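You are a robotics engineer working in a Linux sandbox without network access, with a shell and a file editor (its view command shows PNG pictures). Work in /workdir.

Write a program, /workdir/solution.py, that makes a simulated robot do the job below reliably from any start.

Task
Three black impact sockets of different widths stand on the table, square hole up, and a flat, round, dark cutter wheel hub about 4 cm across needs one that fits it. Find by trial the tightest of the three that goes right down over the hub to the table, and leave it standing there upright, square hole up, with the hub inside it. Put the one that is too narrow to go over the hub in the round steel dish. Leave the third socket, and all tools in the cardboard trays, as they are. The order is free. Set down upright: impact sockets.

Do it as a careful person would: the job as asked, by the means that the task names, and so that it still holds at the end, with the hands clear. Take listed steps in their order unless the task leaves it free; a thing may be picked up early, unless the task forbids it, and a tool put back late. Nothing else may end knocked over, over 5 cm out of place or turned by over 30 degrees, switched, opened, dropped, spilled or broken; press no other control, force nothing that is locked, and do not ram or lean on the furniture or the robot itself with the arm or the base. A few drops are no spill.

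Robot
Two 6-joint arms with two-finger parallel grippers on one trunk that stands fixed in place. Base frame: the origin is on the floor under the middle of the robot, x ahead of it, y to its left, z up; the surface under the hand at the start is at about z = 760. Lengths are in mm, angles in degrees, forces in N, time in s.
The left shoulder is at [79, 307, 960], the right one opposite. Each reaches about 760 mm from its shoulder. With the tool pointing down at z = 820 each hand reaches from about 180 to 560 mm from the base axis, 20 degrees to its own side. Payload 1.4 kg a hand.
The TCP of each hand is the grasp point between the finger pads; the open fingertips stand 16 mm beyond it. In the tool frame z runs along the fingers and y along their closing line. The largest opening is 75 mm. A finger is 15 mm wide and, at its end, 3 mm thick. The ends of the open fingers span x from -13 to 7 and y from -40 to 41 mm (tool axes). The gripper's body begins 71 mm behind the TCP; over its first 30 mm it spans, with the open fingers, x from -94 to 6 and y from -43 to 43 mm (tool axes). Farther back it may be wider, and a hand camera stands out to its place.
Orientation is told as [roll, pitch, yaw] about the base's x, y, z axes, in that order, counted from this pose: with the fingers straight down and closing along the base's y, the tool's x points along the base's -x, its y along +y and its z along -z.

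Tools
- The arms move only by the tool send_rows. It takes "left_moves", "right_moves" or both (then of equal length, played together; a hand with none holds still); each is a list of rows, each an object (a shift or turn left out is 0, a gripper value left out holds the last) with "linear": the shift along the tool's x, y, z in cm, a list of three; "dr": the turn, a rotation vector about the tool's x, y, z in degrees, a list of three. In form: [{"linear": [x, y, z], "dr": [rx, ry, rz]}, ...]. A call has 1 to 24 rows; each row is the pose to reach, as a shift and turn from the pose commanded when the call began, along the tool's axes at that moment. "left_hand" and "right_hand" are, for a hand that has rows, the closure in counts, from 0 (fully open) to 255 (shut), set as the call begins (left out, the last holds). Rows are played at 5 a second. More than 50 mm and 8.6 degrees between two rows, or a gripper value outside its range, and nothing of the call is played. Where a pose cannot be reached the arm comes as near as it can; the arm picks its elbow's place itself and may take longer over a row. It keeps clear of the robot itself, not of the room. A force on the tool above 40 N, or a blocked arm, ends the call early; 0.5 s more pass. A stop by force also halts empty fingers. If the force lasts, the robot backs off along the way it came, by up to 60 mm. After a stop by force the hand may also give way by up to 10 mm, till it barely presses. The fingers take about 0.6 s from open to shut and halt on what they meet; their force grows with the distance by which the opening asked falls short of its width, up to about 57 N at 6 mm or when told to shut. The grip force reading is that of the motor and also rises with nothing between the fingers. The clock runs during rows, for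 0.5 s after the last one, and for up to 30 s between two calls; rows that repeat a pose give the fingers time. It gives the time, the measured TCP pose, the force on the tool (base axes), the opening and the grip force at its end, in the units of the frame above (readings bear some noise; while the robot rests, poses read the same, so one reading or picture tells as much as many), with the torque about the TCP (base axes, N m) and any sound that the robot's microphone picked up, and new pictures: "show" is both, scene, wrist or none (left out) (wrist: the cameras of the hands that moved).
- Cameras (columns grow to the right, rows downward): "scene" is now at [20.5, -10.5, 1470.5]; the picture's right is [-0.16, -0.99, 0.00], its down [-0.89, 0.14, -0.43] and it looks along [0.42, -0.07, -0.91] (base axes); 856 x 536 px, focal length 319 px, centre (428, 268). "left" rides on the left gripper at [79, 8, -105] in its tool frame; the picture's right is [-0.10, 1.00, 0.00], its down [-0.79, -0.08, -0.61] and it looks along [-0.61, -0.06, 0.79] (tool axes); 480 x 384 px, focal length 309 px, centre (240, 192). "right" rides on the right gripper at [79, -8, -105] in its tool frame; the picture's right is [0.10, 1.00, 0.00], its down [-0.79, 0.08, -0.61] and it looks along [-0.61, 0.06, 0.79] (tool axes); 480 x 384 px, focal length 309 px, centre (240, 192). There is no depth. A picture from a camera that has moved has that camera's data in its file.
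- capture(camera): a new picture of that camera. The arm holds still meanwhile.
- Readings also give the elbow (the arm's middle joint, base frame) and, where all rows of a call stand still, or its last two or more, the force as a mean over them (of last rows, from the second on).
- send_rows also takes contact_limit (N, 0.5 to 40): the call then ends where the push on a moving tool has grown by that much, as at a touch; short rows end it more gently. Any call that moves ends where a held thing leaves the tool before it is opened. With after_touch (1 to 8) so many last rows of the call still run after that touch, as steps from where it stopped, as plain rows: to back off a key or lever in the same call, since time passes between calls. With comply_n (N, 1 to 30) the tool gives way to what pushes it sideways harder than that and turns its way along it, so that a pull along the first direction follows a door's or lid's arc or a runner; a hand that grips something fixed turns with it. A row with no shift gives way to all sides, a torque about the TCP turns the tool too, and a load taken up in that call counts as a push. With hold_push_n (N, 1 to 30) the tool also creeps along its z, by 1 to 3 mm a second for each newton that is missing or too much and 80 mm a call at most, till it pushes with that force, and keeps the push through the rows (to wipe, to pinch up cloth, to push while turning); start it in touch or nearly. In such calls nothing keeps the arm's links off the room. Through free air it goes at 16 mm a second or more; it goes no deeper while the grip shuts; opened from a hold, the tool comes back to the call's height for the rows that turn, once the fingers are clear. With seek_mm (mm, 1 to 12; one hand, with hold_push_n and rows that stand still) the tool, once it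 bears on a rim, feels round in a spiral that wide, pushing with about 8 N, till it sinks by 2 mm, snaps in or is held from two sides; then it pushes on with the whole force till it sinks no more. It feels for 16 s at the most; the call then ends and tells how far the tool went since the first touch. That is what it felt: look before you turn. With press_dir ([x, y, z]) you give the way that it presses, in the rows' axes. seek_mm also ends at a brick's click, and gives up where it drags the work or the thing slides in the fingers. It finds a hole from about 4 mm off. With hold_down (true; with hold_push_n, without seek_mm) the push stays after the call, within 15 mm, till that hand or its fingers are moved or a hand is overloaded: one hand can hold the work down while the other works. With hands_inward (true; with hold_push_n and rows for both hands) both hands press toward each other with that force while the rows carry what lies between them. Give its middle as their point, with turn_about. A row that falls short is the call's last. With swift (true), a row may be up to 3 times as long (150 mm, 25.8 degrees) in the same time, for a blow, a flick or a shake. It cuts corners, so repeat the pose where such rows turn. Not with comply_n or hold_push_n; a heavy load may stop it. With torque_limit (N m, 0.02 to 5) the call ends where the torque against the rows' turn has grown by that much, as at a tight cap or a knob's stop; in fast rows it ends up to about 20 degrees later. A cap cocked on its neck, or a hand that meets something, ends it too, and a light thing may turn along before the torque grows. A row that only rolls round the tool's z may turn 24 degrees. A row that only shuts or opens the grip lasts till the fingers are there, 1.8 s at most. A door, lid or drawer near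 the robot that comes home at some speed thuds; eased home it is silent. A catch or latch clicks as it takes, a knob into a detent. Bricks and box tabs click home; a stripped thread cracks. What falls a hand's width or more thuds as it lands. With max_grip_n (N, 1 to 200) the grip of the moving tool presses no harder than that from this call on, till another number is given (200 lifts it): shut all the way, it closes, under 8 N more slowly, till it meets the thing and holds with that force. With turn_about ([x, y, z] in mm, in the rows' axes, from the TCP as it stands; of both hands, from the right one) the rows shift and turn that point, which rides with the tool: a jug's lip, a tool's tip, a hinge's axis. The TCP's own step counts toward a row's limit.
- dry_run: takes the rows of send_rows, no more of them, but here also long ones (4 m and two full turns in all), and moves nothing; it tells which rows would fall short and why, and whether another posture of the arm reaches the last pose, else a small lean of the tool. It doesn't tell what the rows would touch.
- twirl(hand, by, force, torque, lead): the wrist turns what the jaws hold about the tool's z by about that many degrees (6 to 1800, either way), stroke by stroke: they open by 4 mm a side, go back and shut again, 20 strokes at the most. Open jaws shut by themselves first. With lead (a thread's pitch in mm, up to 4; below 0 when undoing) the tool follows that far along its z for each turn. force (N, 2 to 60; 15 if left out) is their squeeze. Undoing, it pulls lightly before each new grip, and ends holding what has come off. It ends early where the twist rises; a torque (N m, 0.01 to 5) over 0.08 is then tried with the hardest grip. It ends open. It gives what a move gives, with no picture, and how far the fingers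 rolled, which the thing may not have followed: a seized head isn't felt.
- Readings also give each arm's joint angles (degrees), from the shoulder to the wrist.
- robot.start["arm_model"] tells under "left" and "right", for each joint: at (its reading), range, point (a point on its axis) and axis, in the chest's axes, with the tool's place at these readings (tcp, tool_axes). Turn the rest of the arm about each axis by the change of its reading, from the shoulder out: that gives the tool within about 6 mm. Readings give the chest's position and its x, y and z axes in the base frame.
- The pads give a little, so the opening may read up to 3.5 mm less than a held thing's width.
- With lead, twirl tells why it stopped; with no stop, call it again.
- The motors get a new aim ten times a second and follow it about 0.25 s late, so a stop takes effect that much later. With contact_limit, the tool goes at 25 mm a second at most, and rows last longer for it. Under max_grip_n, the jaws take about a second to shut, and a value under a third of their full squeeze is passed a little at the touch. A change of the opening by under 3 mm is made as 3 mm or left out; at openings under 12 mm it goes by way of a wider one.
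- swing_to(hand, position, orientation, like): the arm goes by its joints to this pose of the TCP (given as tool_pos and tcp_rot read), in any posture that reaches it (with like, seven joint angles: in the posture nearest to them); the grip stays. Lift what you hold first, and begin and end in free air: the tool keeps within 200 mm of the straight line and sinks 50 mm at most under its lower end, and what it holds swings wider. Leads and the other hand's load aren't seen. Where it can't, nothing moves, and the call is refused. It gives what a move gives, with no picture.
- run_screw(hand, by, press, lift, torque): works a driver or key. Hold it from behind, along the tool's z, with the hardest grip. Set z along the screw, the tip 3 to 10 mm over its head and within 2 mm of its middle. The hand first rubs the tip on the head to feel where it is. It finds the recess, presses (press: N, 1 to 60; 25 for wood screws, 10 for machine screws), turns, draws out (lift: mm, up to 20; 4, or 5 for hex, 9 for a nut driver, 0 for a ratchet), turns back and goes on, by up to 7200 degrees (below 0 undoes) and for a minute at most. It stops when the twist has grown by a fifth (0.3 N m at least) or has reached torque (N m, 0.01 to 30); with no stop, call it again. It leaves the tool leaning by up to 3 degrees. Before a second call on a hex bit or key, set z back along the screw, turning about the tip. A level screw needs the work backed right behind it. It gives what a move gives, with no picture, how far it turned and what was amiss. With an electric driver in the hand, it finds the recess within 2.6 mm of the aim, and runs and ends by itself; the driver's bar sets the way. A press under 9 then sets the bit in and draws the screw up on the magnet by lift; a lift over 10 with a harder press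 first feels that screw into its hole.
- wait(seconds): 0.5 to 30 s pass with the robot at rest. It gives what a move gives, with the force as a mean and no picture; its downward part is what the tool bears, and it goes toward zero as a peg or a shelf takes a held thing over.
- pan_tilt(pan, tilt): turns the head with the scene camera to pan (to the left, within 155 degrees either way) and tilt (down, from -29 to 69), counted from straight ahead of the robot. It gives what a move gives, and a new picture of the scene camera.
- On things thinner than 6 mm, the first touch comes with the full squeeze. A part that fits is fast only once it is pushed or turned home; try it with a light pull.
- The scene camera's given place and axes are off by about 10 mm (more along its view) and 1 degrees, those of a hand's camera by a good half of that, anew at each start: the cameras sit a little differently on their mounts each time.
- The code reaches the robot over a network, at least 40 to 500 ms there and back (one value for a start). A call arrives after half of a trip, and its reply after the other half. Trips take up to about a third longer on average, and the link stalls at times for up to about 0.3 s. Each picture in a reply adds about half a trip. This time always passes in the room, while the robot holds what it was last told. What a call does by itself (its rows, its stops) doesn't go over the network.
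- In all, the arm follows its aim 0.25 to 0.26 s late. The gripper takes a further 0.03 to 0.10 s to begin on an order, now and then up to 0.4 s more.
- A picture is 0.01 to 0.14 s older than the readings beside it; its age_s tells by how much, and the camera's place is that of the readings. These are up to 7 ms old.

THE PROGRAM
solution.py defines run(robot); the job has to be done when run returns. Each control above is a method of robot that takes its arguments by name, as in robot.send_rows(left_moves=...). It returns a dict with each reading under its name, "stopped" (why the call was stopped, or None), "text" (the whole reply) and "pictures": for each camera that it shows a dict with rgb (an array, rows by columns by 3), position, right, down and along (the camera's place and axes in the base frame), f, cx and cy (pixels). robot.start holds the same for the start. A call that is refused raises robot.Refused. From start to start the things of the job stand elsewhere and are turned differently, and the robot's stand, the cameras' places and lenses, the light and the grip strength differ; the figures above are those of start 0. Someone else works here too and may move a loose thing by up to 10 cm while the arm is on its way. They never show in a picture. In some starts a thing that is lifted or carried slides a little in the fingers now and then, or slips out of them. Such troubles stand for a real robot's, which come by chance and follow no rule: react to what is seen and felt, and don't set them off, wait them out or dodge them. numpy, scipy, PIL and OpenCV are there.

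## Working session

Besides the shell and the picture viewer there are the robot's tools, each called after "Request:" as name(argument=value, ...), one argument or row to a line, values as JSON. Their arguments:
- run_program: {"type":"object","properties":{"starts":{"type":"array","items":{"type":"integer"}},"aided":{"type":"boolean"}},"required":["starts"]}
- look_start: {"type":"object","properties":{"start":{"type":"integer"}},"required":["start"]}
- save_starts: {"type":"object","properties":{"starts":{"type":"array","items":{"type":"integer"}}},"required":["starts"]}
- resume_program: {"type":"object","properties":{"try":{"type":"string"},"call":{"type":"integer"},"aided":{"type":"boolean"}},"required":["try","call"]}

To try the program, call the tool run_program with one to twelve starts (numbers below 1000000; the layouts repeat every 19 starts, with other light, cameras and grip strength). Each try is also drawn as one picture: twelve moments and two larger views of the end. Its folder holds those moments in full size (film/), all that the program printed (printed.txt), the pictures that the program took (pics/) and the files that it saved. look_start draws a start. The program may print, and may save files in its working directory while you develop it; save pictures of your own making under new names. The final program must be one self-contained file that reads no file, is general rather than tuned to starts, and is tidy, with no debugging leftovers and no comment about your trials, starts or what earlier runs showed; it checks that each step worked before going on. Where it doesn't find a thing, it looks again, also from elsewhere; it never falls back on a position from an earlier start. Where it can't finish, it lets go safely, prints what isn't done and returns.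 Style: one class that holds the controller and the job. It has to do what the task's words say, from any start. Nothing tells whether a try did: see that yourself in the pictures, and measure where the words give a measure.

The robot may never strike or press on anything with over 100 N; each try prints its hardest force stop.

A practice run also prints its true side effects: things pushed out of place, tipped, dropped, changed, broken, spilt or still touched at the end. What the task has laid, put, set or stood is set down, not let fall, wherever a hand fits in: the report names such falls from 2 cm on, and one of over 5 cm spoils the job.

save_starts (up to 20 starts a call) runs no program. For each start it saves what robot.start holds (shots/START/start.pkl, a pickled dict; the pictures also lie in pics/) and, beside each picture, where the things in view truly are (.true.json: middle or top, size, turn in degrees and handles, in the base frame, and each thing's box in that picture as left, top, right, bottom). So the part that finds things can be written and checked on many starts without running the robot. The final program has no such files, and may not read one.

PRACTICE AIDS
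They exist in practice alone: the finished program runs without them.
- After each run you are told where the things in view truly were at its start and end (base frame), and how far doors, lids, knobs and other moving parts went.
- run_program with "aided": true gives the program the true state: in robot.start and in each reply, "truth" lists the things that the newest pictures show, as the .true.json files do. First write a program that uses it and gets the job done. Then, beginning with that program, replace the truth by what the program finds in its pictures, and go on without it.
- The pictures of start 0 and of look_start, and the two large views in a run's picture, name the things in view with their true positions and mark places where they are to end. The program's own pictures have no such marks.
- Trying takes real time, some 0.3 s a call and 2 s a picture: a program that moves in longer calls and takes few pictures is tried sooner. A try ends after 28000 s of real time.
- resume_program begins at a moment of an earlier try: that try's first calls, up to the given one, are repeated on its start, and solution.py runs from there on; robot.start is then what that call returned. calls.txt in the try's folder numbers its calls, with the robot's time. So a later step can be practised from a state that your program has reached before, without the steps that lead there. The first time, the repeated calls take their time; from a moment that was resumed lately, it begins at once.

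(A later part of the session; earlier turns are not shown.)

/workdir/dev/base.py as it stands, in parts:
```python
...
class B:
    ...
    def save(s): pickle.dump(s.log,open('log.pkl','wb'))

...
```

View /workdir/runs/007_start8/film.png

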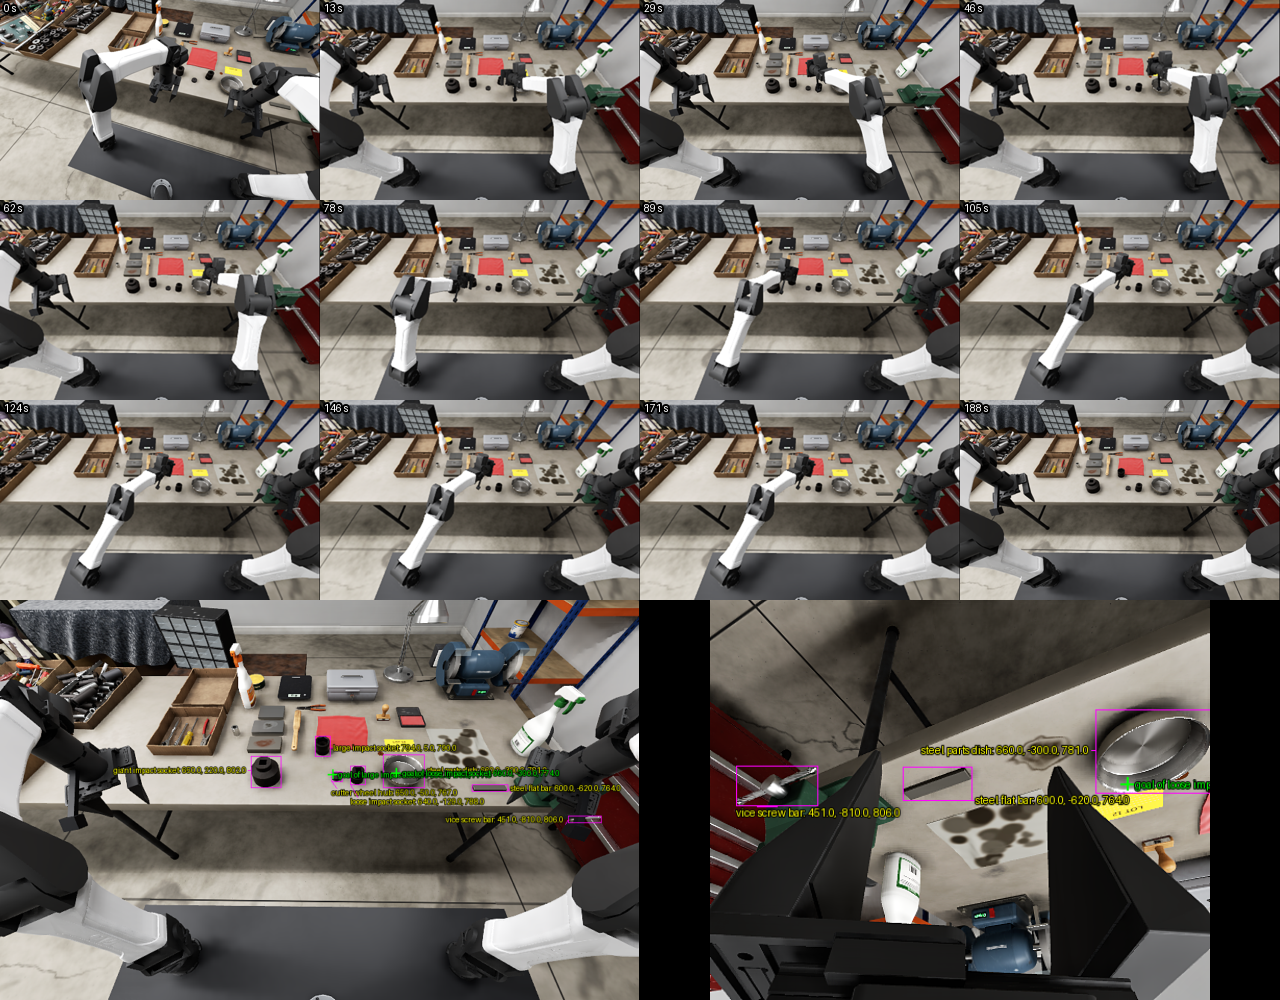

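```bash
cd /workdir; cut -c1-200 runs/007_start4/printed.txt | grep -v '^j[0-5]' | awk 'NR>4' | cut -c1-150 | head -90; cat dev/mont.py
```

```text
loose_far 10.3 lag 3.4 0.6 err [-1.2 -1.5  2.8] dq [-0.31 -0.44 -0.24  0.88 -0.36  0.31] F [1.8, -1.1, 1.5] w 75.0 
loose_mid 12.8 lag 5.2 0.5 err [-3.9 -2.7  2. ] dq [-0.22 -1.05  0.99  0.15 -0.17  0.3 ] F [-4.4, -1.3, 0.9] w 75.0 
loose_near 14.5 lag 4.1 0.4 err [-2.  -2.   2.9] dq [-0.22 -0.86  0.76  0.   -0.23  0.22] F [-5.3, -2.2, 1.0] w 75.0 
loose_at 16.2 lag 5.0 0.9 err [0.7 0.3 4.9] dq [-0.06 -0.81  0.64 -0.63 -0.13  0.34] F [-6.1, -2.7, 0.6] w 75.0 
loose_grip 17.9 lag 6.7 0.8 err [1.8 1.6 6.2] dq [ 0.03 -0.67  0.03 -0.16 -0.18  0.02] F [-1.2, 0.1, 1.0] w 44.8 
load dt 0.9 lag 7.8 err [2.8 0.  5.3] dq [-0.22  0.18  0.38  0.74 -0.37 -0.09] F [-0.2, 0.0, -2.2] w 44.8 
load dt 0.8 lag 22.4 err [2.4 1.4 3.8] dq [-0.    1.07  0.85  1.5  -0.16 -0.08] F [-6.4, -2.3, -3.7] w 44.8 
load dt 0.8 lag 36.9 err [2.9 0.6 2.6] dq [-0.08  1.86  1.43  2.13 -0.09  0.01] F [-4.1, -1.1, -5.9] w 44.8 
lift dt 0.9 lag 48.4 err [-1.2 -0.9 -8.4] dq [-0.08  2.92  1.63  2.29 -0.15 -0.06] F [-0.7, 0.4, -8.0] w 44.8 
lift dt 0.8 lag 50.5 err [-2.9 -1.6 -9.8] dq [-0.08  2.93  1.74  2.69 -0.15 -0.07] F [-0.2, 0.3, -8.3] w 44.8 
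lift dt 0.8 lag 49.5 err [-2.  -1.2 -9.4] dq [-0.08  3.04  1.45  2.88 -0.15 -0.06] F [-2.5, -2.8, -8.6] w 44.8 
lift dt 0.8 lag 49.0 err [-2.2 -1.  -8.9] dq [-0.05  2.92  1.55  2.92 -0.13 -0.04] F [0.4, -0.5, -7.4] w 44.8 
carry dt 1.1 lag 42.6 err [ 2.2 -0.9 -4.1] dq [-0.17  2.91  0.71  3.05  0.08  0.1 ] F [3.7, 1.7, -6.3] w 44.8 
carry dt 0.8 lag 43.8 err [ 1.1 -1.4 -5. ] dq [-0.19  2.9   0.81  3.26  0.01  0.01] F [8.0, 3.8, -5.4] w 44.8 
carry dt 0.9 lag 42.8 err [ 1.2 -0.6 -4.2] dq [-0.18  2.91  0.59  3.47 -0.19  0.01] F [9.8, 5.5, -6.6] w 44.8 
carry dt 0.8 lag 42.9 err [ 0.9 -0.3 -4.2] dq [-0.09  2.81  0.8   3.25 -0.06 -0.08] F [10.0, 5.1, -5.9] w 44.8 
carry dt 0.9 lag 44.8 err [ 0.  -1.4 -5.6] dq [-0.17  2.7   1.29  2.97 -0.15 -0.06] F [-2.3, -0.7, -6.7] w 44.8 
down dt 1.2 lag 40.2 err [ 0.1 -1.  -0.3] dq [-0.13  2.26  0.79  3.81 -0.13 -0.03] F [4.2, 2.5, -5.4] w 44.8 
down dt 0.8 lag 35.3 err [1.5 0.3 4.4] dq [-0.11  1.94  0.43  4.   -0.18 -0.1 ] F [5.1, 2.3, -3.0] w 44.8 
down dt 0.8 lag 31.7 err [2.3 0.7 8.3] dq [-0.08  1.52  0.37  4.07  0.01  0.01] F [1.6, 0.3, -2.8] w 44.8 
down dt 1.0 lag 29.4 err [ 2.2  1.2 11.2] dq [-0.03  1.1   0.51  4.03 -0.03 -0.04] F [1.9, 1.3, -2.2] w 44.8 
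down dt 0.8 lag 30.4 err [ 1.7  0.6 10.6] dq [-0.06  1.03  0.72  3.99 -0.05 -0.06] F [-0.3, 1.4, -3.2] w 44.8 
down dt 1.0 lag 29.7 err [ 2.1  1.5 10.9] dq [ 0.    1.14  0.43  4.16 -0.01 -0.01] F [4.0, 2.3, -2.8] w 44.8 
down dt 0.8 lag 30.4 err [ 1.9  1.  10.6] dq [-0.02  1.05  0.65  4.02  0.04  0.06] F [-0.1, 0.3, -2.6] w 44.8 
rest dt 1.0 lag 28.3 err [-1.7 -1.8  3. ] dq [-0.07  1.    0.72  3.47 -0.05 -0.06] F [-2.0, -1.9, -1.9] w 44.8 
rest dt 0.9 lag 13.4 err [ 0.  -0.3  6.9] dq [ 0.    0.1   0.35  2.33  0.09 -0.01] F [0.0, -1.0, 0.3] w 44.8 
rest dt 0.8 lag 6.8 err [ 0.9 -0.1 11.4] dq [-0.04 -1.   -0.    1.64  0.07 -0.04] F [1.1, 0.8, 2.8] w 44.8 
up dt 1.0 lag 13.6 err [1.  0.3 5.1] dq [-0.04  0.25  0.78  1.24 -0.03 -0.04] F [-4.5, -2.6, -1.1] w 44.8 
up dt 0.9 lag 29.3 err [ 0.9 -1.7 -0. ] dq [-0.22  1.38  1.19  1.93 -0.08 -0.11] F [4.0, 2.9, -4.6] w 44.8 
up dt 0.8 lag 45.8 err [-0.8 -1.2 -6.1] dq [-0.03  2.65  1.52  2.66  0.07 -0.04] F [-5.8, -4.6, -7.5] w 44.8 
up dt 0.8 lag 49.7 err [-1.9 -2.3 -9.8] dq [-0.09  3.13  1.24  3.28 -0.   -0.  ] F [-0.3, 0.0, -7.5] w 44.8 
up dt 0.9 lag 47.9 err [-1.1 -1.9 -8.4] dq [-0.1   2.95  1.35  3.06 -0.01 -0.01] F [0.4, 0.3, -7.5] w 44.8 
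up dt 0.8 lag 48.3 err [-0.9 -1.5 -9.3] dq [-0.09  3.13  1.24  3.11 -0.06 -0.08] F [0.1, 0.0, -8.2] w 44.8 
carry dt 0.9 lag 41.8 err [-0.3  0.5 -3.8] dq [0.11 2.65 0.89 3.37 0.27 0.22] F [8.2, 6.0, -6.3] w 44.8 
carry dt 0.8 lag 42.4 err [-0.6 -0.7 -4.9] dq [-0.04  2.71  0.87  3.57  0.23  0.39] F [6.9, 4.2, -6.1] w 44.8 
carry dt 0.9 lag 40.2 err [ 0.4  0.6 -4.2] dq [0.11 2.77 0.65 3.44 0.47 0.18] F [5.0, 2.7, -5.8] w 44.8 
carry dt 0.9 lag 39.8 err [-0.7  0.9 -4.1] dq [0.22 2.65 0.67 3.64 0.63 0.3 ] F [3.3, 1.9, -4.6] w 44.8 
carry dt 0.8 lag 39.4 err [-0.6 -0.4 -4.3] dq [0.08 2.49 0.99 3.29 0.79 0.5 ] F [6.7, 2.8, -5.0] w 44.8 
carry dt 1.0 lag 38.6 err [-0.5  0.8 -3.8] dq [ 0.15  2.48  0.88  3.36  0.4  -0.14] F [6.8, 2.7, -4.9] w 44.8 
carry dt 0.9 lag 38.8 err [-0.6  0.8 -4.2] dq [ 0.15  2.54  0.83  3.46  0.26 -0.36] F [1.1, 0.8, -6.8] w 44.8 
carry dt 0.8 lag 37.5 err [ 0.1  0.8 -3.2] dq [ 0.05  2.4   0.92  3.23 -0.   -0.39] F [4.1, 0.5, -4.9] w 44.8 
carry dt 0.9 lag 36.8 err [ 0.2  0.7 -2.7] dq [ 0.1   2.35  0.86  3.31  0.12 -0.26] F [7.3, 1.4, -5.3] w 44.8 
carry dt 0.8 lag 37.7 err [-0.2  0.3 -3.5] dq [ 0.09  2.48  0.72  3.61  0.17 -0.26] F [4.5, 1.9, -5.4] w 44.8 
carry dt 0.8 lag 36.8 err [ 0.   0.8 -2.7] dq [ 0.19  2.38  0.7   3.62  0.18 -0.39] F [4.1, 1.1, -4.9] w 44.8 
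carry dt 0.9 lag 38.2 err [-0.8  0.5 -3.9] dq [-0.03  2.5   0.68  3.82 -0.4  -0.39] F [-0.5, -0.6, -5.7] w 44.8 
down dt 1.1 lag 31.3 err [1.  1.  3.4] dq [ 0.01  1.6   0.53  3.96 -0.38 -0.36] F [1.6, 0.5, -2.7] w 44.8 
down dt 0.9 lag 27.4 err [1.8 1.  8. ] dq [ 0.15  0.91  0.6   3.95  0.04 -0.32] F [1.1, -0.1, -2.2] w 44.8 
down dt 0.8 lag 28.5 err [1.5 0.3 7. ] dq [ 0.07  1.02  0.59  4.04  0.06 -0.31] F [-0.1, -0.3, -3.3] w 44.8 
down dt 0.8 lag 28.6 err [1.4 0.  7. ] dq [ 0.02  0.9   0.78  3.85  0.03 -0.34] F [1.2, 0.2, -1.7] w 44.8 
down dt 1.0 lag 28.0 err [1.8 1.3 7.5] dq [ 0.19  0.87  0.72  3.83  0.07 -0.29] F [1.3, -0.5, -1.3] w 44.8 
down dt 0.9 lag 28.4 err [1.3 0.1 7.5] dq [ 0.04  0.78  0.79  3.94  0.04 -0.33] F [0.4, -0.7, -2.7] w 44.8 
down dt 0.8 lag 27.4 err [2.4 0.6 7.9] dq [ 0.1   0.87  0.58  3.95  0.07 -0.28] F [0.3, 0.1, -1.8] w 44.8 
down dt 0.8 lag 27.9 err [1.8 0.6 7.8] dq [ 0.11  0.75  0.77  3.86  0.08 -0.28] F [1.2, -0.4, -2.8] w 44.8 
down dt 0.8 lag 25.7 err [3.5 0.7 9.3] dq [ 0.09  0.63  0.81  3.44  0.07 -0.29] F [1.0, 0.0, -1.3] w 44.8 
down dt 0.9 lag 20.1 err [ 7.   1.1 13.9] dq [ 0.09  0.29  0.5   3.29  0.06 -0.28] F [0.6, -0.3, -1.3] w 44.8 
down dt 0.9 lag 14.3 err [10.7  1.1 18.7] dq [ 0.07 -0.1   0.26  3.    0.15 -0.3 ] F [2.2, 0.3, 1.7] w 44.8 
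unload dt 0.8 lag 9.9 err [ 7.1  0.3 12.2] dq [-0.01 -0.2   0.9   0.83  0.06 -0.28] F [-6.5, 0.1, 0.0] w 44.5 
unload dt 0.8 lag 4.8 err [3.6 0.9 6.4] dq [ 0.14 -0.3   1.   -0.42  0.13 -0.33] F [-0.8, -0.5, -1.4] w 44.5 
unload dt 0.9 lag 0.4 err [0.  0.1 0.4] dq [ 0.1  -0.28  0.7  -1.01  0.2  -0.13] F [-3.3, 0.1, -1.1] w 44.5 
open 66.9 lag 0.4 0.7 err [-0.2 -0.1  0.3] dq [ 0.05 -0.31  0.77 -1.06  0.11 -0.24] F [-3.6, 0.1, 0.6] w 74.5 
away 68.3 lag 9.1 0.8 err [-2.3 -1.2 -8.7] dq [-0.07  0.64  0.89 -0.83  0.04 -0.34] F [3.1, 0.6, -3.5] w 74.5 
rise 70.1 lag 9.0 0.8 err [-0.4 -1.4 -8.9] dq [-0.13  0.47  1.09 -0.86  0.   -0.39] F [3.9, 1.1, -0.8] w 74.5 
park 72.1 lag 0.8 0.5 err [0.1 0.7 0.4] dq [ 0.01 -0.42  0.39 -0.37 -0.17  0.2 ] F [-5.6, 2.5, -4.1] w 74.5 
large_far 75.8 lag 3.9 0.8 err [ 0.5 -0.   3.9] dq [-0.25 -0.49 -0.21  0.3  -0.42  0.47] F [-0.1, 0.4, 3.3] w 75.0 
large_mid 78.3 lag 2.7 0.8 err [-2.7  0.3 -0.1] dq [-0.12 -0.25  0.12  0.62 -0.42  0.5 ] F [-3.2, 1.8, 0.4] w 75.0 
large_near 80.0 lag 3.2 0.7 err [-2.2  1.   2.1] dq [-0.22 -0.61  0.33  0.48 -0.47  0.42] F [-7.0, 3.3, 1.8] w 75.0 
large_at 81.7 lag 2.7 0.7 err [-2.3  0.8  1.1] dq [-0.16 -0.44  0.35  0.39 -0.39  0.4 ] F [-4.7, 2.6, 1.3] w 75.0 
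large_grip 83.3 lag 2.6 0.5 err [-2.   1.   1.3] dq [-0.1  -0.47  0.4   0.27 -0.12  0.36] F [-2.8, 2.0, 1.2] w 58.0 
load dt 0.9 lag 15.6 err [-1.7  1.1  0.6] dq [-0.14  0.39  0.83  1.33 -0.19  0.4 ] F [-7.0, 3.5, -0.9] w 58.0 
load dt 0.9 lag 31.0 err [-1.8  0.9 -0.2] dq [-0.13  1.23  1.37  2.32 -0.24  0.34] F [-7.5, 2.3, -4.3] w 58.0 
load dt 0.8 lag 45.8 err [-1.5  1.3 -0.2] dq [-0.11  2.05  1.67  3.66 -0.05  0.19] F [4.3, -1.2, -6.7] w 58.0 
load dt 0.8 lag 61.5 err [-1.5  0.9 -1.2] dq [-0.06  2.93  2.17  4.65 -0.02  0.23] F [-3.4, 1.1, -8.4] w 58.0 
lift dt 0.9 lag 71.2 err [ -4.6   2.3 -10.8] dq [-0.09  4.04  2.12  4.91 -0.04  0.21] F [0.1, 1.2, -9.9] w 58.0 
lift dt 1.0 lag 67.1 err [-2.8  1.7 -7.3] dq [-0.1   3.66  2.2   4.65 -0.05  0.2 ] F [1.1, 0.1, -11.0] w 58.0 
lift dt 0.8 lag 68.9 err [-3.4  1.9 -9.3] dq [-0.1   3.76  2.52  4.36 -0.05  0.21] F [-1.0, 0.6, -9.8] w 58.0 
lift dt 0.9 lag 67.5 err [-2.6  1.6 -8.4] dq [-0.1   3.73  2.41  4.43 -0.04  0.21] F [0.2, 1.5, -10.8] w 58.0 
carry dt 1.0 lag 68.8 err [-3.8  1.4 -9. ] dq [-0.02  3.58  2.83  4.17 -0.15 -0.06] F [-1.0, 0.8, -9.3] w 58.0 
carry dt 0.8 lag 65.6 err [-3.3  1.8 -5.4] dq [-0.14  3.25  2.52  4.72 -0.37 -0.08] F [-3.3, 1.7, -9.5] w 58.0 
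carry dt 0.9 lag 60.9 err [-1.4  1.  -0.7] dq [-0.06  2.77  2.57  4.37 -0.13 -0.03] F [-4.7, 2.3, -8.2] w 58.0 
carry dt 0.8 lag 57.0 err [-1.2  1.6  4.5] dq [-0.11  2.07  2.71  4.57 -0.13 -0.16] F [-3.4, 3.3, -6.9] w 58.0 
carry dt 0.9 lag 55.2 err [-0.4  1.9  6.9] dq [-0.18  1.89  2.58  4.71 -0.09  0.01] F [-9.2, 6.3, -8.0] w 58.0 
carry dt 0.8 lag 55.3 err [0.2 2.  7.1] dq [-0.23  2.05  2.3   4.97 -0.13 -0.03] F [-5.5, 4.3, -7.1] w 58.0 
down dt 1.2 lag 53.5 err [-0.1  1.8  9.6] dq [-0.19  1.93  1.79  5.79 -0.1   0.  ] F [-2.0, 1.0, -5.8] w 58.0 
down dt 0.8 lag 51.5 err [ 1.1  0.6 11. ] dq [-0.15  2.02  1.39  5.89 -0.07  0.03] F [3.7, -3.1, -6.2] w 58.0 
down dt 0.8 lag 49.8 err [ 1.9  0.5 12.8] dq [-0.19  1.86  1.3   5.93 -0.1  -0.  ] F [0.4, -0.4, -4.2] w 58.0 
down dt 1.0 lag 50.4 err [ 2.   0.1 11.9] dq [-0.16  2.03  1.17  5.99 -0.08  0.02] F [0.0, -0.2, -4.2] w 58.0 
down dt 0.9 lag 49.5 err [ 2.7  0.2 12.8] dq [-0.22  1.97  1.09  6.02 -0.12 -0.02] F [1.5, -0.9, -3.1] w 58.0 
down dt 0.9 lag 50.2 err [ 2.2 -0.3 12.2] dq [-0.13  1.96  1.23  5.87 -0.06  0.05] F [0.6, 0.3, -4.6] w 58.0 
down dt 0.9 lag 50.2 err [ 2.3  0.1 12.5] dq [-0.18  1.87  1.3   5.88 -0.09  0.01] F [4.8, -2.8, -5.6] w 58.0 
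rest dt 0.9 lag 46.5 err [-2.8  0.7  3.6] dq [ 0.08  1.76  1.53  4.73 -0.14 -0.19] F [5.0, -3.2, -6.0] w 58.0 
import sys
from PIL import Image, ImageDraw
import numpy as np
def mont(files,out,cols=3,scale=1.0,gamma=1.0):
    ims=[Image.open(f).convert('RGB') for f in files]
    w=int(max(i.width for i in ims)*scale);h=int(max(i.height for i in ims)*scale)
    W=Image.new('RGB',(w*cols,h*((len(ims)+cols-1)//cols)))
    for j,i in enumerate(ims):
        if gamma!=1: i=Image.fromarray((255*(np.array(i)/255.)**gamma).astype('uint8'))
        i=i.resize((int(i.width*scale),int(i.height*scale)),Image.LANCZOS); ImageDraw.Draw(i).text((3,3),files[j].split('/')[-1],fill=(255,255,0))
        W.paste(i,((j%cols)*w,(j//cols)*h))
    W.save(out)
if __name__=='__main__':
    mont(sys.argv[4:],'/tmp/m.png',int(sys.argv[1]),float(sys.argv[2]),float(sys.argv[3]))
```

```bash
cd /workdir; ls runs/007_start8/pics | grep png | tr '\n' ' '; python3 - <<'E'
import pickle
L=pickle.load(open('runs/007_start8/log.pkl','rb'))
for i,(t,r) in enumerate(L):
    if r.get('pictures'):
        tr={o['name'][:6]:o['centre'] for o in (r.get('truth') or []) if any(k in o['name'] for k in('impact','cutter','dish'))}
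        print(i,t,list(r['pictures']),tr)
E
```

```text
000_left.png 000_right.png 000_scene.png 006_scene.png 007_right.png 008_right.png 010_right.png 011_right.png 012_right.png 022_right.png 028_right.png 029_scene.png 033_right.png 036_right.png 040_right.png 044_right.png 058_right.png 065_right.png 066_scene.png 071_right.png 086_right.png 087_right.png 088_right.png 092_scene.png 093_left.png 094_left.png 096_left.png 097_left.png 098_left.png 109_left.png 116_left.png 117_scene.png 121_left.png 124_left.png 128_left.png 239_left.png 242_left.png 244_left.png 247_scene.png Traceback (most recent call last):
  File "<stdin>", line 5, in <module>
KeyError: 'centre'
```

```bash
cd /workdir; python3 - <<'E'
import pickle
L=pickle.load(open('runs/007_start8/log.pkl','rb'))
for i,(t,r) in enumerate(L):
    if r.get('pictures'):
        tr={o['name'][:6]:o.get('centre') for o in (r.get('truth') or []) if any(k in o['name'] for k in('impact','cutter','dish'))}
        print(i,t,list(r['pictures']),tr)
print([o for o in L[0][1]['truth'] if 'socket' in o['name']])
E
cd runs/007_start8/pics; python3 /workdir/dev/mont.py 3 0.9 0.7 007_right.png 008_right.png 010_right.png 011_right.png 094_left.png 096_left.png 097_left.png 098_left.png 109_left.png
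```

```text
0 start ['scene', 'right', 'left'] {'large ': [690.0, 70.0, 788.0], 'cutter': [650.0, -50.0, 767.0], 'loose ': [710.0, -150.0, 788.0], 'dish': None, 'giant ': [650.0, 220.0, 802.0], 'steel ': [660.0, -300.0, 781.0]}
5 survey ['scene'] {'large ': [690.0, 70.0, 788.0], 'cutter': [650.0, -50.0, 767.0], 'loose ': [710.0, -150.0, 788.0], 'dish': None, 'giant ': [650.0, 220.0, 802.0]}
6 loose_far ['right'] {'large ': [690.0, 70.0, 788.0], 'cutter': [650.0, -50.0, 767.0], 'loose ': [710.0, -150.0, 788.0], 'dish': None, 'giant ': [650.0, 220.0, 802.0], 'steel ': [660.0, -300.0, 781.0]}
7 loose_mid ['right'] {'large ': [690.0, 70.0, 788.0], 'cutter': [650.0, -50.0, 767.0], 'loose ': [710.0, -150.0, 788.0], 'dish': None, 'giant ': [650.0, 220.0, 802.0], 'steel ': [660.0, -300.0, 781.0]}
8 loose_near ['right'] {'large ': [690.0, 70.0, 788.0], 'cutter': [650.0, -50.0, 767.0], 'loose ': [640.0, -129.0, 788.0], 'dish': None, 'giant ': [650.0, 220.0, 802.0], 'steel ': [660.0, -300.0, 781.0]}
9 loose_at ['right'] {'large ': [690.0, 70.0, 788.0], 'cutter': [650.0, -50.0, 767.0], 'loose ': [640.0, -129.0, 788.0], 'dish': None, 'giant ': [650.0, 220.0, 802.0], 'steel ': [660.0, -300.0, 781.0]}
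10 loose_grip ['right'] {'large ': [690.0, 70.0, 788.0], 'cutter': [650.0, -50.0, 767.0], 'loose ': [640.0, -129.0, 788.0], 'dish': None, 'giant ': [650.0, 220.0, 802.0], 'steel ': [660.0, -300.0, 781.0]}
18 loose_lifted ['right'] {'large ': [690.0, 70.0, 788.0], 'cutter': [650.0, -50.0, 767.0], 'loose ': [640.0, -129.0, 788.0], 'dish': None, 'giant ': [650.0, 220.0, 802.0], 'steel ': [660.0, -300.0, 781.0]}
24 loose_h60 ['right'] {'large ': [690.0, 70.0, 788.0], 'cutter': [650.0, -50.0, 767.0], 'loose ': [640.0, -129.0, 788.0], 'dish': None, 'giant ': [650.0, 220.0, 802.0], 'steel ': [660.0, -300.0, 781.0]}
25 loose_h60 ['scene'] {'large ': [690.0, 70.0, 788.0], 'cutter': [650.0, -50.0, 767.0], 'loose ': [640.0, -129.0, 788.0], 'dish': None, 'giant ': [650.0, 220.0, 802.0], 'steel ': [660.0, -300.0, 781.0]}
29 loose_h45 ['right'] {'large ': [690.0, 70.0, 788.0], 'cutter': [650.0, -50.0, 767.0], 'loose ': [640.0, -129.0, 788.0], 'dish': None, 'giant ': [650.0, 220.0, 802.0], 'steel ': [660.0, -300.0, 781.0]}
32 loose_h35 ['right'] {'large ': [690.0, 70.0, 788.0], 'cutter': [650.0, -50.0, 767.0], 'loose ': [640.0, -129.0, 788.0], 'dish': None, 'giant ': [650.0, 220.0, 802.0], 'steel ': [660.0, -300.0, 781.0]}
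35 loose_h25 ['right'] {'large ': [690.0, 70.0, 788.0], 'cutter': [650.0, -50.0, 767.0], 'loose ': [640.0, -129.0, 788.0], 'dish': None, 'giant ': [650.0, 220.0, 802.0], 'steel ': [660.0, -300.0, 781.0]}
39 loose_rest ['right'] {'large ': [690.0, 70.0, 788.0], 'cutter': [650.0, -50.0, 767.0], 'loose ': [640.0, -129.0, 788.0], 'dish': None, 'giant ': [650.0, 220.0, 802.0], 'steel ': [660.0, -300.0, 781.0]}
51 dish_mid ['right'] {'large ': [690.0, 70.0, 788.0], 'cutter': [650.0, -50.0, 767.0], 'loose ': [640.0, -129.0, 788.0], 'dish': None, 'giant ': [650.0, 220.0, 802.0], 'steel ': [660.0, -300.0, 781.0]}
58 dish_h70 ['right'] {'large ': [690.0, 70.0, 788.0], 'cutter': [650.0, -50.0, 767.0], 'loose ': [640.0, -129.0, 788.0], 'dish': None, 'giant ': [650.0, 220.0, 802.0], 'steel ': [660.0, -300.0, 781.0]}
59 dish_h70 ['scene'] {'large ': [690.0, 70.0, 788.0], 'cutter': [650.0, -50.0, 767.0], 'loose ': [640.0, -129.0, 788.0], 'dish': None, 'giant ': [650.0, 220.0, 802.0], 'steel ': [660.0, -300.0, 781.0]}
64 dish_h35 ['right'] {'large ': [690.0, 70.0, 788.0], 'cutter': [650.0, -50.0, 767.0], 'loose ': [640.0, -129.0, 788.0], 'dish': None, 'giant ': [650.0, 220.0, 802.0], 'steel ': [660.0, -300.0, 781.0]}
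77 dish_rest ['right'] {'large ': [690.0, 70.0, 788.0], 'cutter': [650.0, -50.0, 767.0], 'loose ': [640.0, -129.0, 788.0], 'dish': None, 'giant ': [650.0, 220.0, 802.0], 'steel ': [660.0, -300.0, 781.0]}
78 open ['right'] {'large ': [690.0, 70.0, 788.0], 'cutter': [650.0, -50.0, 767.0], 'loose ': [640.0, -129.0, 788.0], 'dish': None, 'giant ': [650.0, 220.0, 802.0], 'steel ': [660.0, -300.0, 781.0]}
79 away ['right'] {'large ': [690.0, 70.0, 788.0], 'cutter': [650.0, -50.0, 767.0], 'loose ': [640.0, -129.0, 788.0], 'dish': None, 'giant ': [650.0, 220.0, 802.0], 'steel ': [660.0, -300.0, 781.0]}
82 after1 ['scene'] {'large ': [690.0, 70.0, 788.0], 'cutter': [650.0, -50.0, 767.0], 'loose ': [640.0, -129.0, 788.0], 'dish': None, 'giant ': [650.0, 220.0, 802.0], 'steel ': [660.0, -300.0, 781.0]}
83 large_far ['left'] {'large ': [690.0, 70.0, 788.0], 'cutter': [650.0, -50.0, 767.0], 'loose ': [640.0, -129.0, 788.0], 'dish': None, 'giant ': [650.0, 220.0, 802.0], 'steel ': [660.0, -300.0, 781.0]}
84 large_mid ['left'] {'large ': [690.0, 70.0, 788.0], 'cutter': [650.0, -50.0, 767.0], 'loose ': [640.0, -129.0, 788.0], 'dish': None, 'giant ': [650.0, 220.0, 802.0], 'steel ': [660.0, -300.0, 781.0]}
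85 large_near ['left'] {'large ': [690.0, 70.0, 788.0], 'cutter': [650.0, -50.0, 767.0], 'loose ': [640.0, -129.0, 788.0], 'dish': None, 'giant ': [650.0, 220.0, 802.0], 'steel ': [660.0, -300.0, 781.0]}
86 large_at ['left'] {'large ': [690.0, 70.0, 788.0], 'cutter': [650.0, -50.0, 767.0], 'loose ': [640.0, -129.0, 788.0], 'dish': None, 'giant ': [650.0, 220.0, 802.0], 'steel ': [660.0, -300.0, 781.0]}
87 large_grip ['left'] {'large ': [691.0, 72.0, 788.0], 'cutter': [650.0, -50.0, 767.0], 'loose ': [640.0, -129.0, 788.0], 'dish': None, 'giant ': [650.0, 220.0, 802.0], 'steel ': [660.0, -300.0, 781.0]}
96 large_lifted ['left'] {'large ': [686.0, 76.0, 817.0], 'cutter': [650.0, -50.0, 767.0], 'loose ': [640.0, -129.0, 788.0], 'dish': None, 'giant ': [650.0, 220.0, 802.0], 'steel ': [660.0, -300.0, 781.0]}
103 large_h60 ['left'] {'large ': [794.0, 5.0, 790.0], 'cutter': [650.0, -50.0, 767.0], 'loose ': [640.0, -129.0, 788.0], 'dish': None, 'giant ': [650.0, 220.0, 802.0], 'steel ': [660.0, -300.0, 781.0]}
104 large_h60 ['scene'] {'large ': [794.0, 5.0, 790.0], 'cutter': [650.0, -50.0, 767.0], 'loose ': [640.0, -129.0, 788.0], 'dish': None, 'giant ': [650.0, 220.0, 802.0], 'steel ': [660.0, -300.0, 781.0]}
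108 large_h45 ['left'] {'large ': [794.0, 5.0, 790.0], 'cutter': [650.0, -50.0, 767.0], 'loose ': [640.0, -129.0, 788.0], 'dish': None, 'giant ': [650.0, 220.0, 802.0], 'steel ': [660.0, -300.0, 781.0]}
111 large_h35 ['left'] {'large ': [794.0, 5.0, 790.0], 'cutter': [650.0, -50.0, 767.0], 'loose ': [640.0, -129.0, 788.0], 'dish': None, 'giant ': [650.0, 220.0, 802.0], 'steel ': [660.0, -300.0, 781.0]}
114 large_h25 ['left'] {'large ': [794.0, 5.0, 790.0], 'cutter': [650.0, -50.0, 767.0], 'loose ': [640.0, -129.0, 788.0], 'dish': None, 'giant ': [650.0, 220.0, 802.0], 'steel ': [660.0, -300.0, 781.0]}
215 large_rest ['left'] {'large ': [794.0, 5.0, 790.0], 'cutter': [650.0, -50.0, 767.0], 'loose ': [640.0, -129.0, 788.0], 'dish': None, 'giant ': [650.0, 220.0, 802.0], 'steel ': [660.0, -300.0, 781.0]}
218 open ['left'] {'large ': [794.0, 5.0, 790.0], 'cutter': [650.0, -50.0, 767.0], 'loose ': [640.0, -129.0, 788.0], 'dish': None, 'giant ': [650.0, 220.0, 802.0], 'steel ': [660.0, -300.0, 781.0]}
219 away ['left'] {'large ': [794.0, 5.0, 790.0], 'cutter': [650.0, -50.0, 767.0], 'loose ': [640.0, -129.0, 788.0], 'dish': None, 'giant ': [650.0, 220.0, 802.0], 'steel ': [660.0, -300.0, 781.0]}
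222 after2 ['scene'] {'large ': [794.0, 5.0, 790.0], 'cutter': [650.0, -50.0, 767.0], 'loose ': [640.0, -129.0, 788.0], 'dish': None, 'giant ': [650.0, 220.0, 802.0], 'steel ': [660.0, -300.0, 781.0]}
[{'name': 'large impact socket', 'centre': [690.0, 70.0, 788.0], 'size': [60.0, 60.0, 56.0], 'yaw': -90.0, 'tilt': 0, 'foot_top_z': [760.0, 816.0]}, {'name': 'loose impact socket', 'centre': [710.0, -150.0, 788.0], 'size': [50.0, 50.0, 56.0], 'yaw': -90.0, 'tilt': 0, 'foot_top_z': [760.0, 816.0]}, {'name': 'giant impact socket', 'centre': [650.0, 220.0, 802.0], 'size': [104.0, 104.0, 84.0], 'yaw': -90.0, 'tilt': 0, 'foot_top_z': [760.0, 844.0]}]
```

View /tmp/m.png

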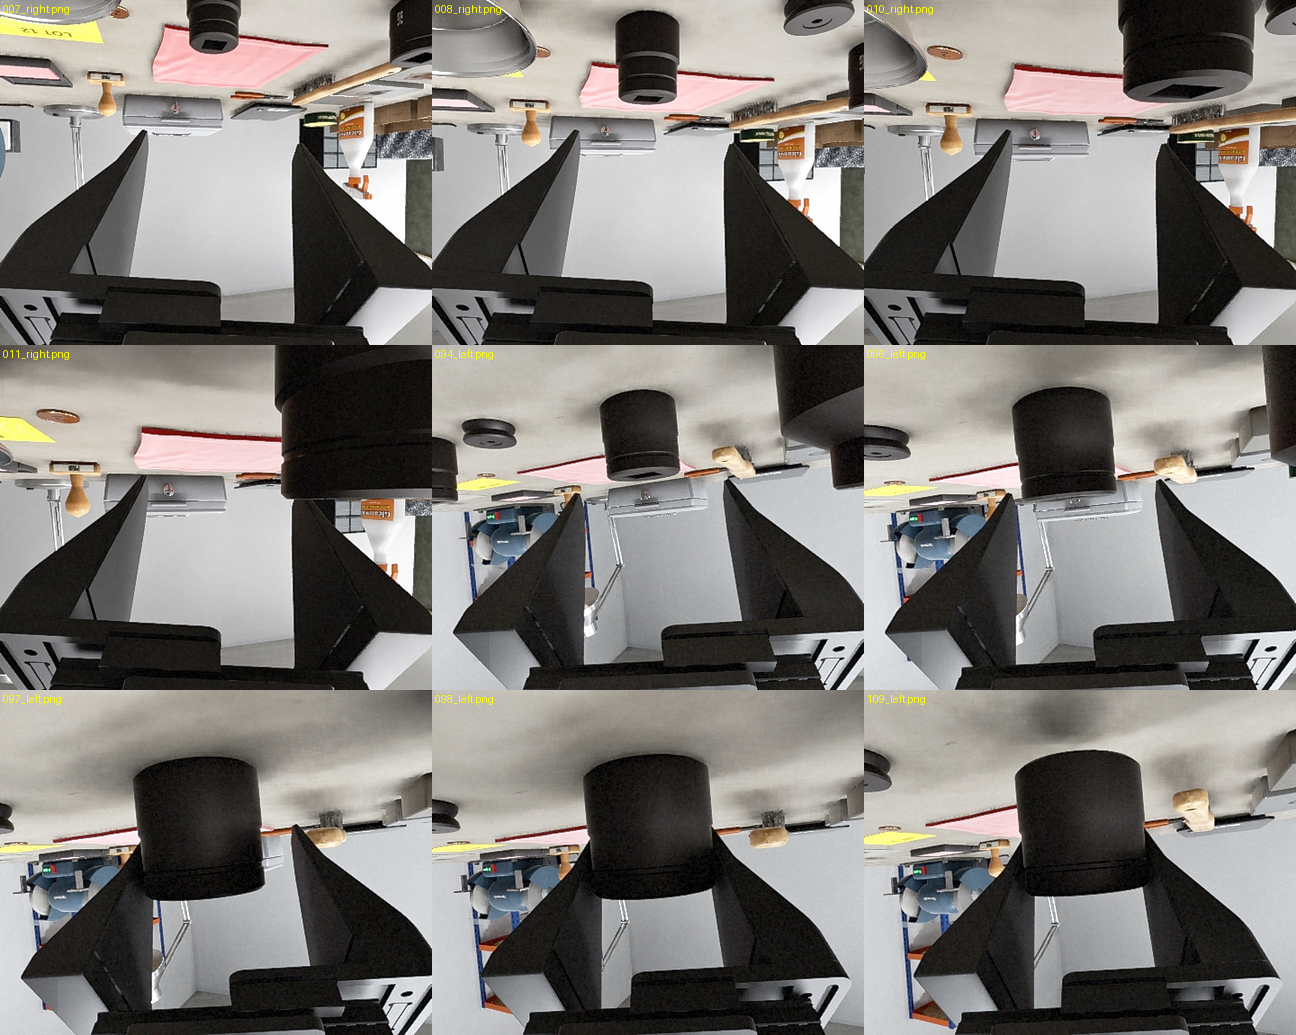

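```bash
cd /workdir; python3 - <<'E'
import pickle
L=pickle.load(open('runs/007_start4/log.pkl','rb'))
for i,(t,r) in enumerate(L):
    if r.get('pictures'):
        tr={o['name'][:3]:o.get('centre') for o in (r.get('truth') or []) if any(k in o['name'] for k in('large impact','loose impact','cutter'))}
        print(i,t,list(r['pictures']),tr)
E
ls runs/007_start4/pics | grep png | tr '\n' ' '
```

```text
0 start ['scene', 'right', 'left'] {'lar': [540.0, 120.0, 788.0], 'cut': [500.0, 0.0, 767.0], 'loo': [560.0, -100.0, 788.0]}
5 survey ['scene'] {'lar': [540.0, 120.0, 788.0], 'cut': [500.0, 0.0, 767.0], 'loo': [560.0, -100.0, 788.0]}
6 loose_far ['right'] {'lar': [540.0, 120.0, 788.0], 'cut': [500.0, 0.0, 767.0], 'loo': [560.0, -100.0, 788.0]}
7 loose_mid ['right'] {'lar': [540.0, 120.0, 788.0], 'cut': [500.0, 0.0, 767.0], 'loo': [560.0, -100.0, 788.0]}
8 loose_near ['right'] {'lar': [540.0, 120.0, 788.0], 'cut': [500.0, 0.0, 767.0], 'loo': [560.0, -100.0, 788.0]}
9 loose_at ['right'] {'lar': [540.0, 120.0, 788.0], 'cut': [500.0, 0.0, 767.0], 'loo': [560.0, -100.0, 788.0]}
10 loose_grip ['right'] {'lar': [540.0, 120.0, 788.0], 'cut': [500.0, 0.0, 767.0], 'loo': [561.0, -101.0, 788.0]}
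18 loose_lifted ['right'] {'lar': [540.0, 120.0, 788.0], 'cut': [500.0, 0.0, 767.0], 'loo': [555.0, -104.0, 826.0]}
24 loose_h60 ['right'] {'lar': [540.0, 120.0, 788.0], 'cut': [500.0, 0.0, 767.0], 'loo': [498.0, -3.0, 833.0]}
25 loose_h60 ['scene'] {'lar': [540.0, 120.0, 788.0], 'cut': [500.0, 0.0, 767.0], 'loo': [498.0, -3.0, 834.0]}
29 loose_h45 ['right'] {'lar': [540.0, 120.0, 788.0], 'cut': [500.0, 0.0, 767.0], 'loo': [501.0, -2.0, 833.0]}
32 loose_h35 ['right'] {'lar': [540.0, 120.0, 788.0], 'cut': [500.0, 0.0, 767.0], 'loo': [500.0, -2.0, 826.0]}
35 loose_h25 ['right'] {'lar': [540.0, 120.0, 788.0], 'cut': [500.0, 0.0, 767.0], 'loo': [501.0, -1.0, 815.0]}
39 loose_rest ['right'] {'lar': [540.0, 120.0, 788.0], 'cut': [500.0, 0.0, 767.0], 'loo': [500.0, -2.0, 802.0]}
51 dish_mid ['right'] {'lar': [540.0, 120.0, 788.0], 'cut': [500.0, 0.0, 767.0], 'loo': [502.0, -127.0, 847.0]}
59 dish_h70 ['right'] {'lar': [540.0, 120.0, 788.0], 'cut': [500.0, 0.0, 767.0], 'loo': [507.0, -250.0, 848.0]}
60 dish_h70 ['scene'] {'lar': [540.0, 120.0, 788.0], 'cut': [500.0, 0.0, 767.0], 'loo': [507.0, -250.0, 848.0]}
65 dish_h35 ['right'] {'lar': [540.0, 120.0, 788.0], 'cut': [500.0, 0.0, 767.0], 'loo': [509.0, -251.0, 825.0]}
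76 dish_rest ['right'] {'lar': [540.0, 120.0, 788.0], 'cut': [500.0, 0.0, 767.0], 'loo': [519.0, -250.0, 803.0]}
77 open ['right'] {'lar': [540.0, 120.0, 788.0], 'cut': [500.0, 0.0, 767.0], 'loo': [519.0, -250.0, 802.0]}
78 away ['right'] {'lar': [540.0, 120.0, 788.0], 'cut': [500.0, 0.0, 767.0], 'loo': [519.0, -250.0, 802.0]}
81 after1 ['scene'] {'lar': [540.0, 120.0, 788.0], 'cut': [500.0, 0.0, 767.0], 'loo': [519.0, -250.0, 802.0]}
82 large_far ['left'] {'lar': [540.0, 120.0, 788.0], 'cut': [500.0, 0.0, 767.0], 'loo': [519.0, -250.0, 802.0]}
83 large_mid ['left'] {'lar': [540.0, 120.0, 788.0], 'cut': [500.0, 0.0, 767.0], 'loo': [519.0, -250.0, 802.0]}
84 large_near ['left'] {'lar': [540.0, 120.0, 788.0], 'cut': [500.0, 0.0, 767.0], 'loo': [519.0, -250.0, 802.0]}
85 large_at ['left'] {'lar': [540.0, 120.0, 788.0], 'cut': [500.0, 0.0, 767.0], 'loo': [519.0, -250.0, 802.0]}
86 large_grip ['left'] {'lar': [540.0, 120.0, 788.0], 'cut': [500.0, 0.0, 767.0], 'loo': [519.0, -250.0, 802.0]}
95 large_lifted ['left'] {'lar': [538.0, 121.0, 830.0], 'cut': [500.0, 0.0, 767.0], 'loo': [519.0, -250.0, 802.0]}
102 large_h60 ['left'] {'lar': [500.0, 0.0, 851.0], 'cut': [500.0, 0.0, 767.0], 'loo': [519.0, -250.0, 802.0]}
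103 large_h60 ['scene'] {'lar': [500.0, 0.0, 851.0], 'cut': [500.0, 0.0, 767.0], 'loo': [519.0, -250.0, 802.0]}
107 large_h45 ['left'] {'lar': [502.0, -1.0, 842.0], 'cut': [500.0, 0.0, 767.0], 'loo': [519.0, -250.0, 802.0]}
110 large_h35 ['left'] {'lar': [503.0, -1.0, 832.0], 'cut': [500.0, 0.0, 767.0], 'loo': [519.0, -250.0, 802.0]}
113 large_h25 ['left'] {'lar': [503.0, -1.0, 821.0], 'cut': [500.0, 0.0, 767.0], 'loo': [519.0, -250.0, 802.0]}
214 large_rest ['left'] {'lar': [496.0, -1.0, 802.0], 'cut': [501.0, 0.0, 767.0], 'loo': [519.0, -250.0, 802.0]}
216 open ['left'] {'lar': [510.0, -3.0, 788.0], 'cut': [509.0, -2.0, 767.0], 'loo': [519.0, -250.0, 802.0]}
217 away ['left'] {'lar': [510.0, -3.0, 788.0], 'cut': [509.0, -2.0, 767.0], 'loo': [519.0, -250.0, 802.0]}
220 after2 ['scene'] {'lar': [510.0, -3.0, 788.0], 'loo': [519.0, -250.0, 802.0]}
000_left.png 000_right.png 000_scene.png 006_scene.png 007_right.png 008_right.png 010_right.png 011_right.png 012_right.png 022_right.png 029_right.png 030_scene.png 034_right.png 037_right.png 041_right.png 045_right.png 059_right.png 068_right.png 069_scene.png 074_right.png 087_right.png 088_right.png 089_right.png 093_scene.png 094_left.png 095_left.png 097_left.png 098_left.png 099_left.png 110_left.png 118_left.png 119_scene.png 123_left.png 126_left.png 130_left.png 242_left.png 244_left.png 245_left.png 248_scene.png 
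```

```bash
cd /workdir/runs/007_start4/pics; python3 /workdir/dev/mont.py 3 0.9 0.7 029_right.png 037_right.png 041_right.png 045_right.png 118_left.png 126_left.png 130_left.png 242_left.png 245_left.png 068_right.png 074_right.png 087_right.png
```

```text
(no output)
```

View /tmp/m.png

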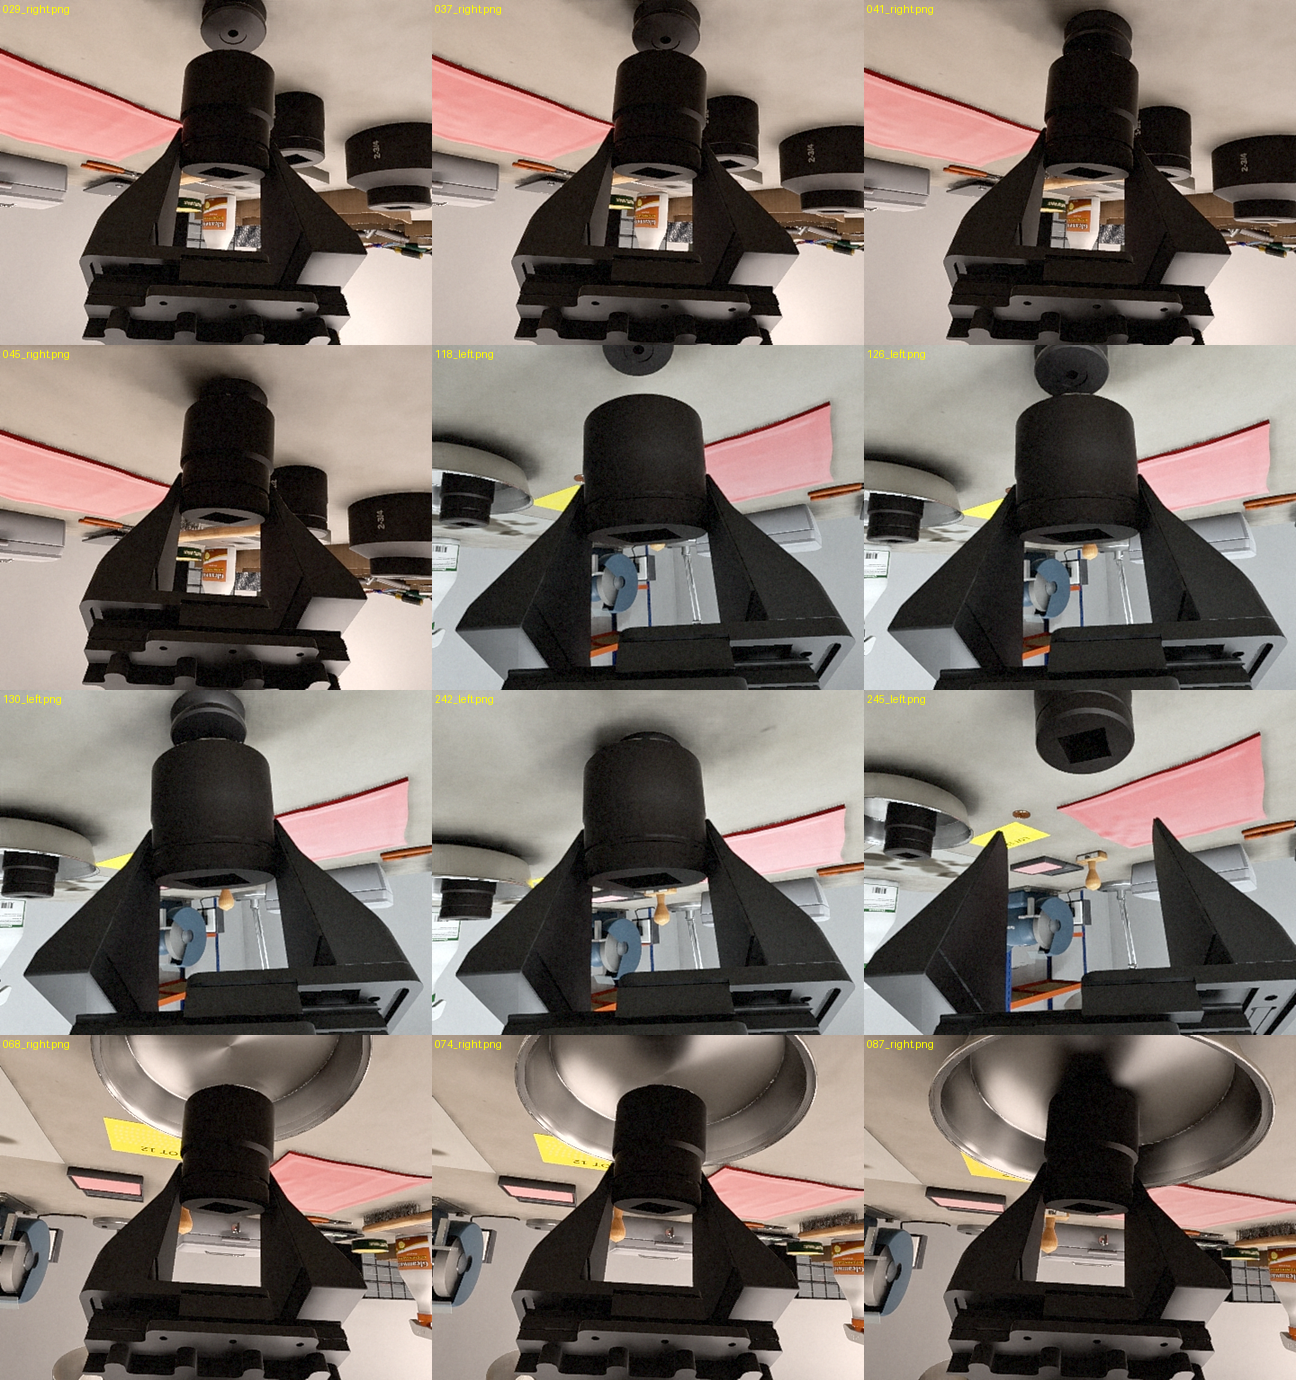

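```bash
cd /workdir; cat > dev/zoom.py <<'E'
import sys,numpy as np
from PIL import Image
def zoom(files,box,k,gamma,cols,out='/tmp/m.png'):
    ims=[]
    for f in files:
        a=np.array(Image.open(f).convert('RGB').crop(box)) if isinstance(f,str) else f[box[1]:box[3],box[0]:box[2]]
        a=(255*(a/255.)**gamma).astype('uint8'); ims.append(Image.fromarray(a).resize((a.shape[1]*k,a.shape[0]*k),Image.BICUBIC))
    w,h=ims[0].size; W=Image.new('RGB',(w*cols,h*((len(ims)+cols-1)//cols)))
    for j,i in enumerate(ims): W.paste(i,((j%cols)*w,(j//cols)*h))
    W.save(out)
if __name__=='__main__':
    zoom(sys.argv[5:],tuple(map(int,sys.argv[1].split(','))),int(sys.argv[2]),float(sys.argv[3]),int(sys.argv[4]))
E
cd runs/007_start4/pics; python3 /workdir/dev/zoom.py 140,0,340,230 3 0.5 2 130_left.png 242_left.png 041_right.png 045_right.png
```

```text
(no output)
```

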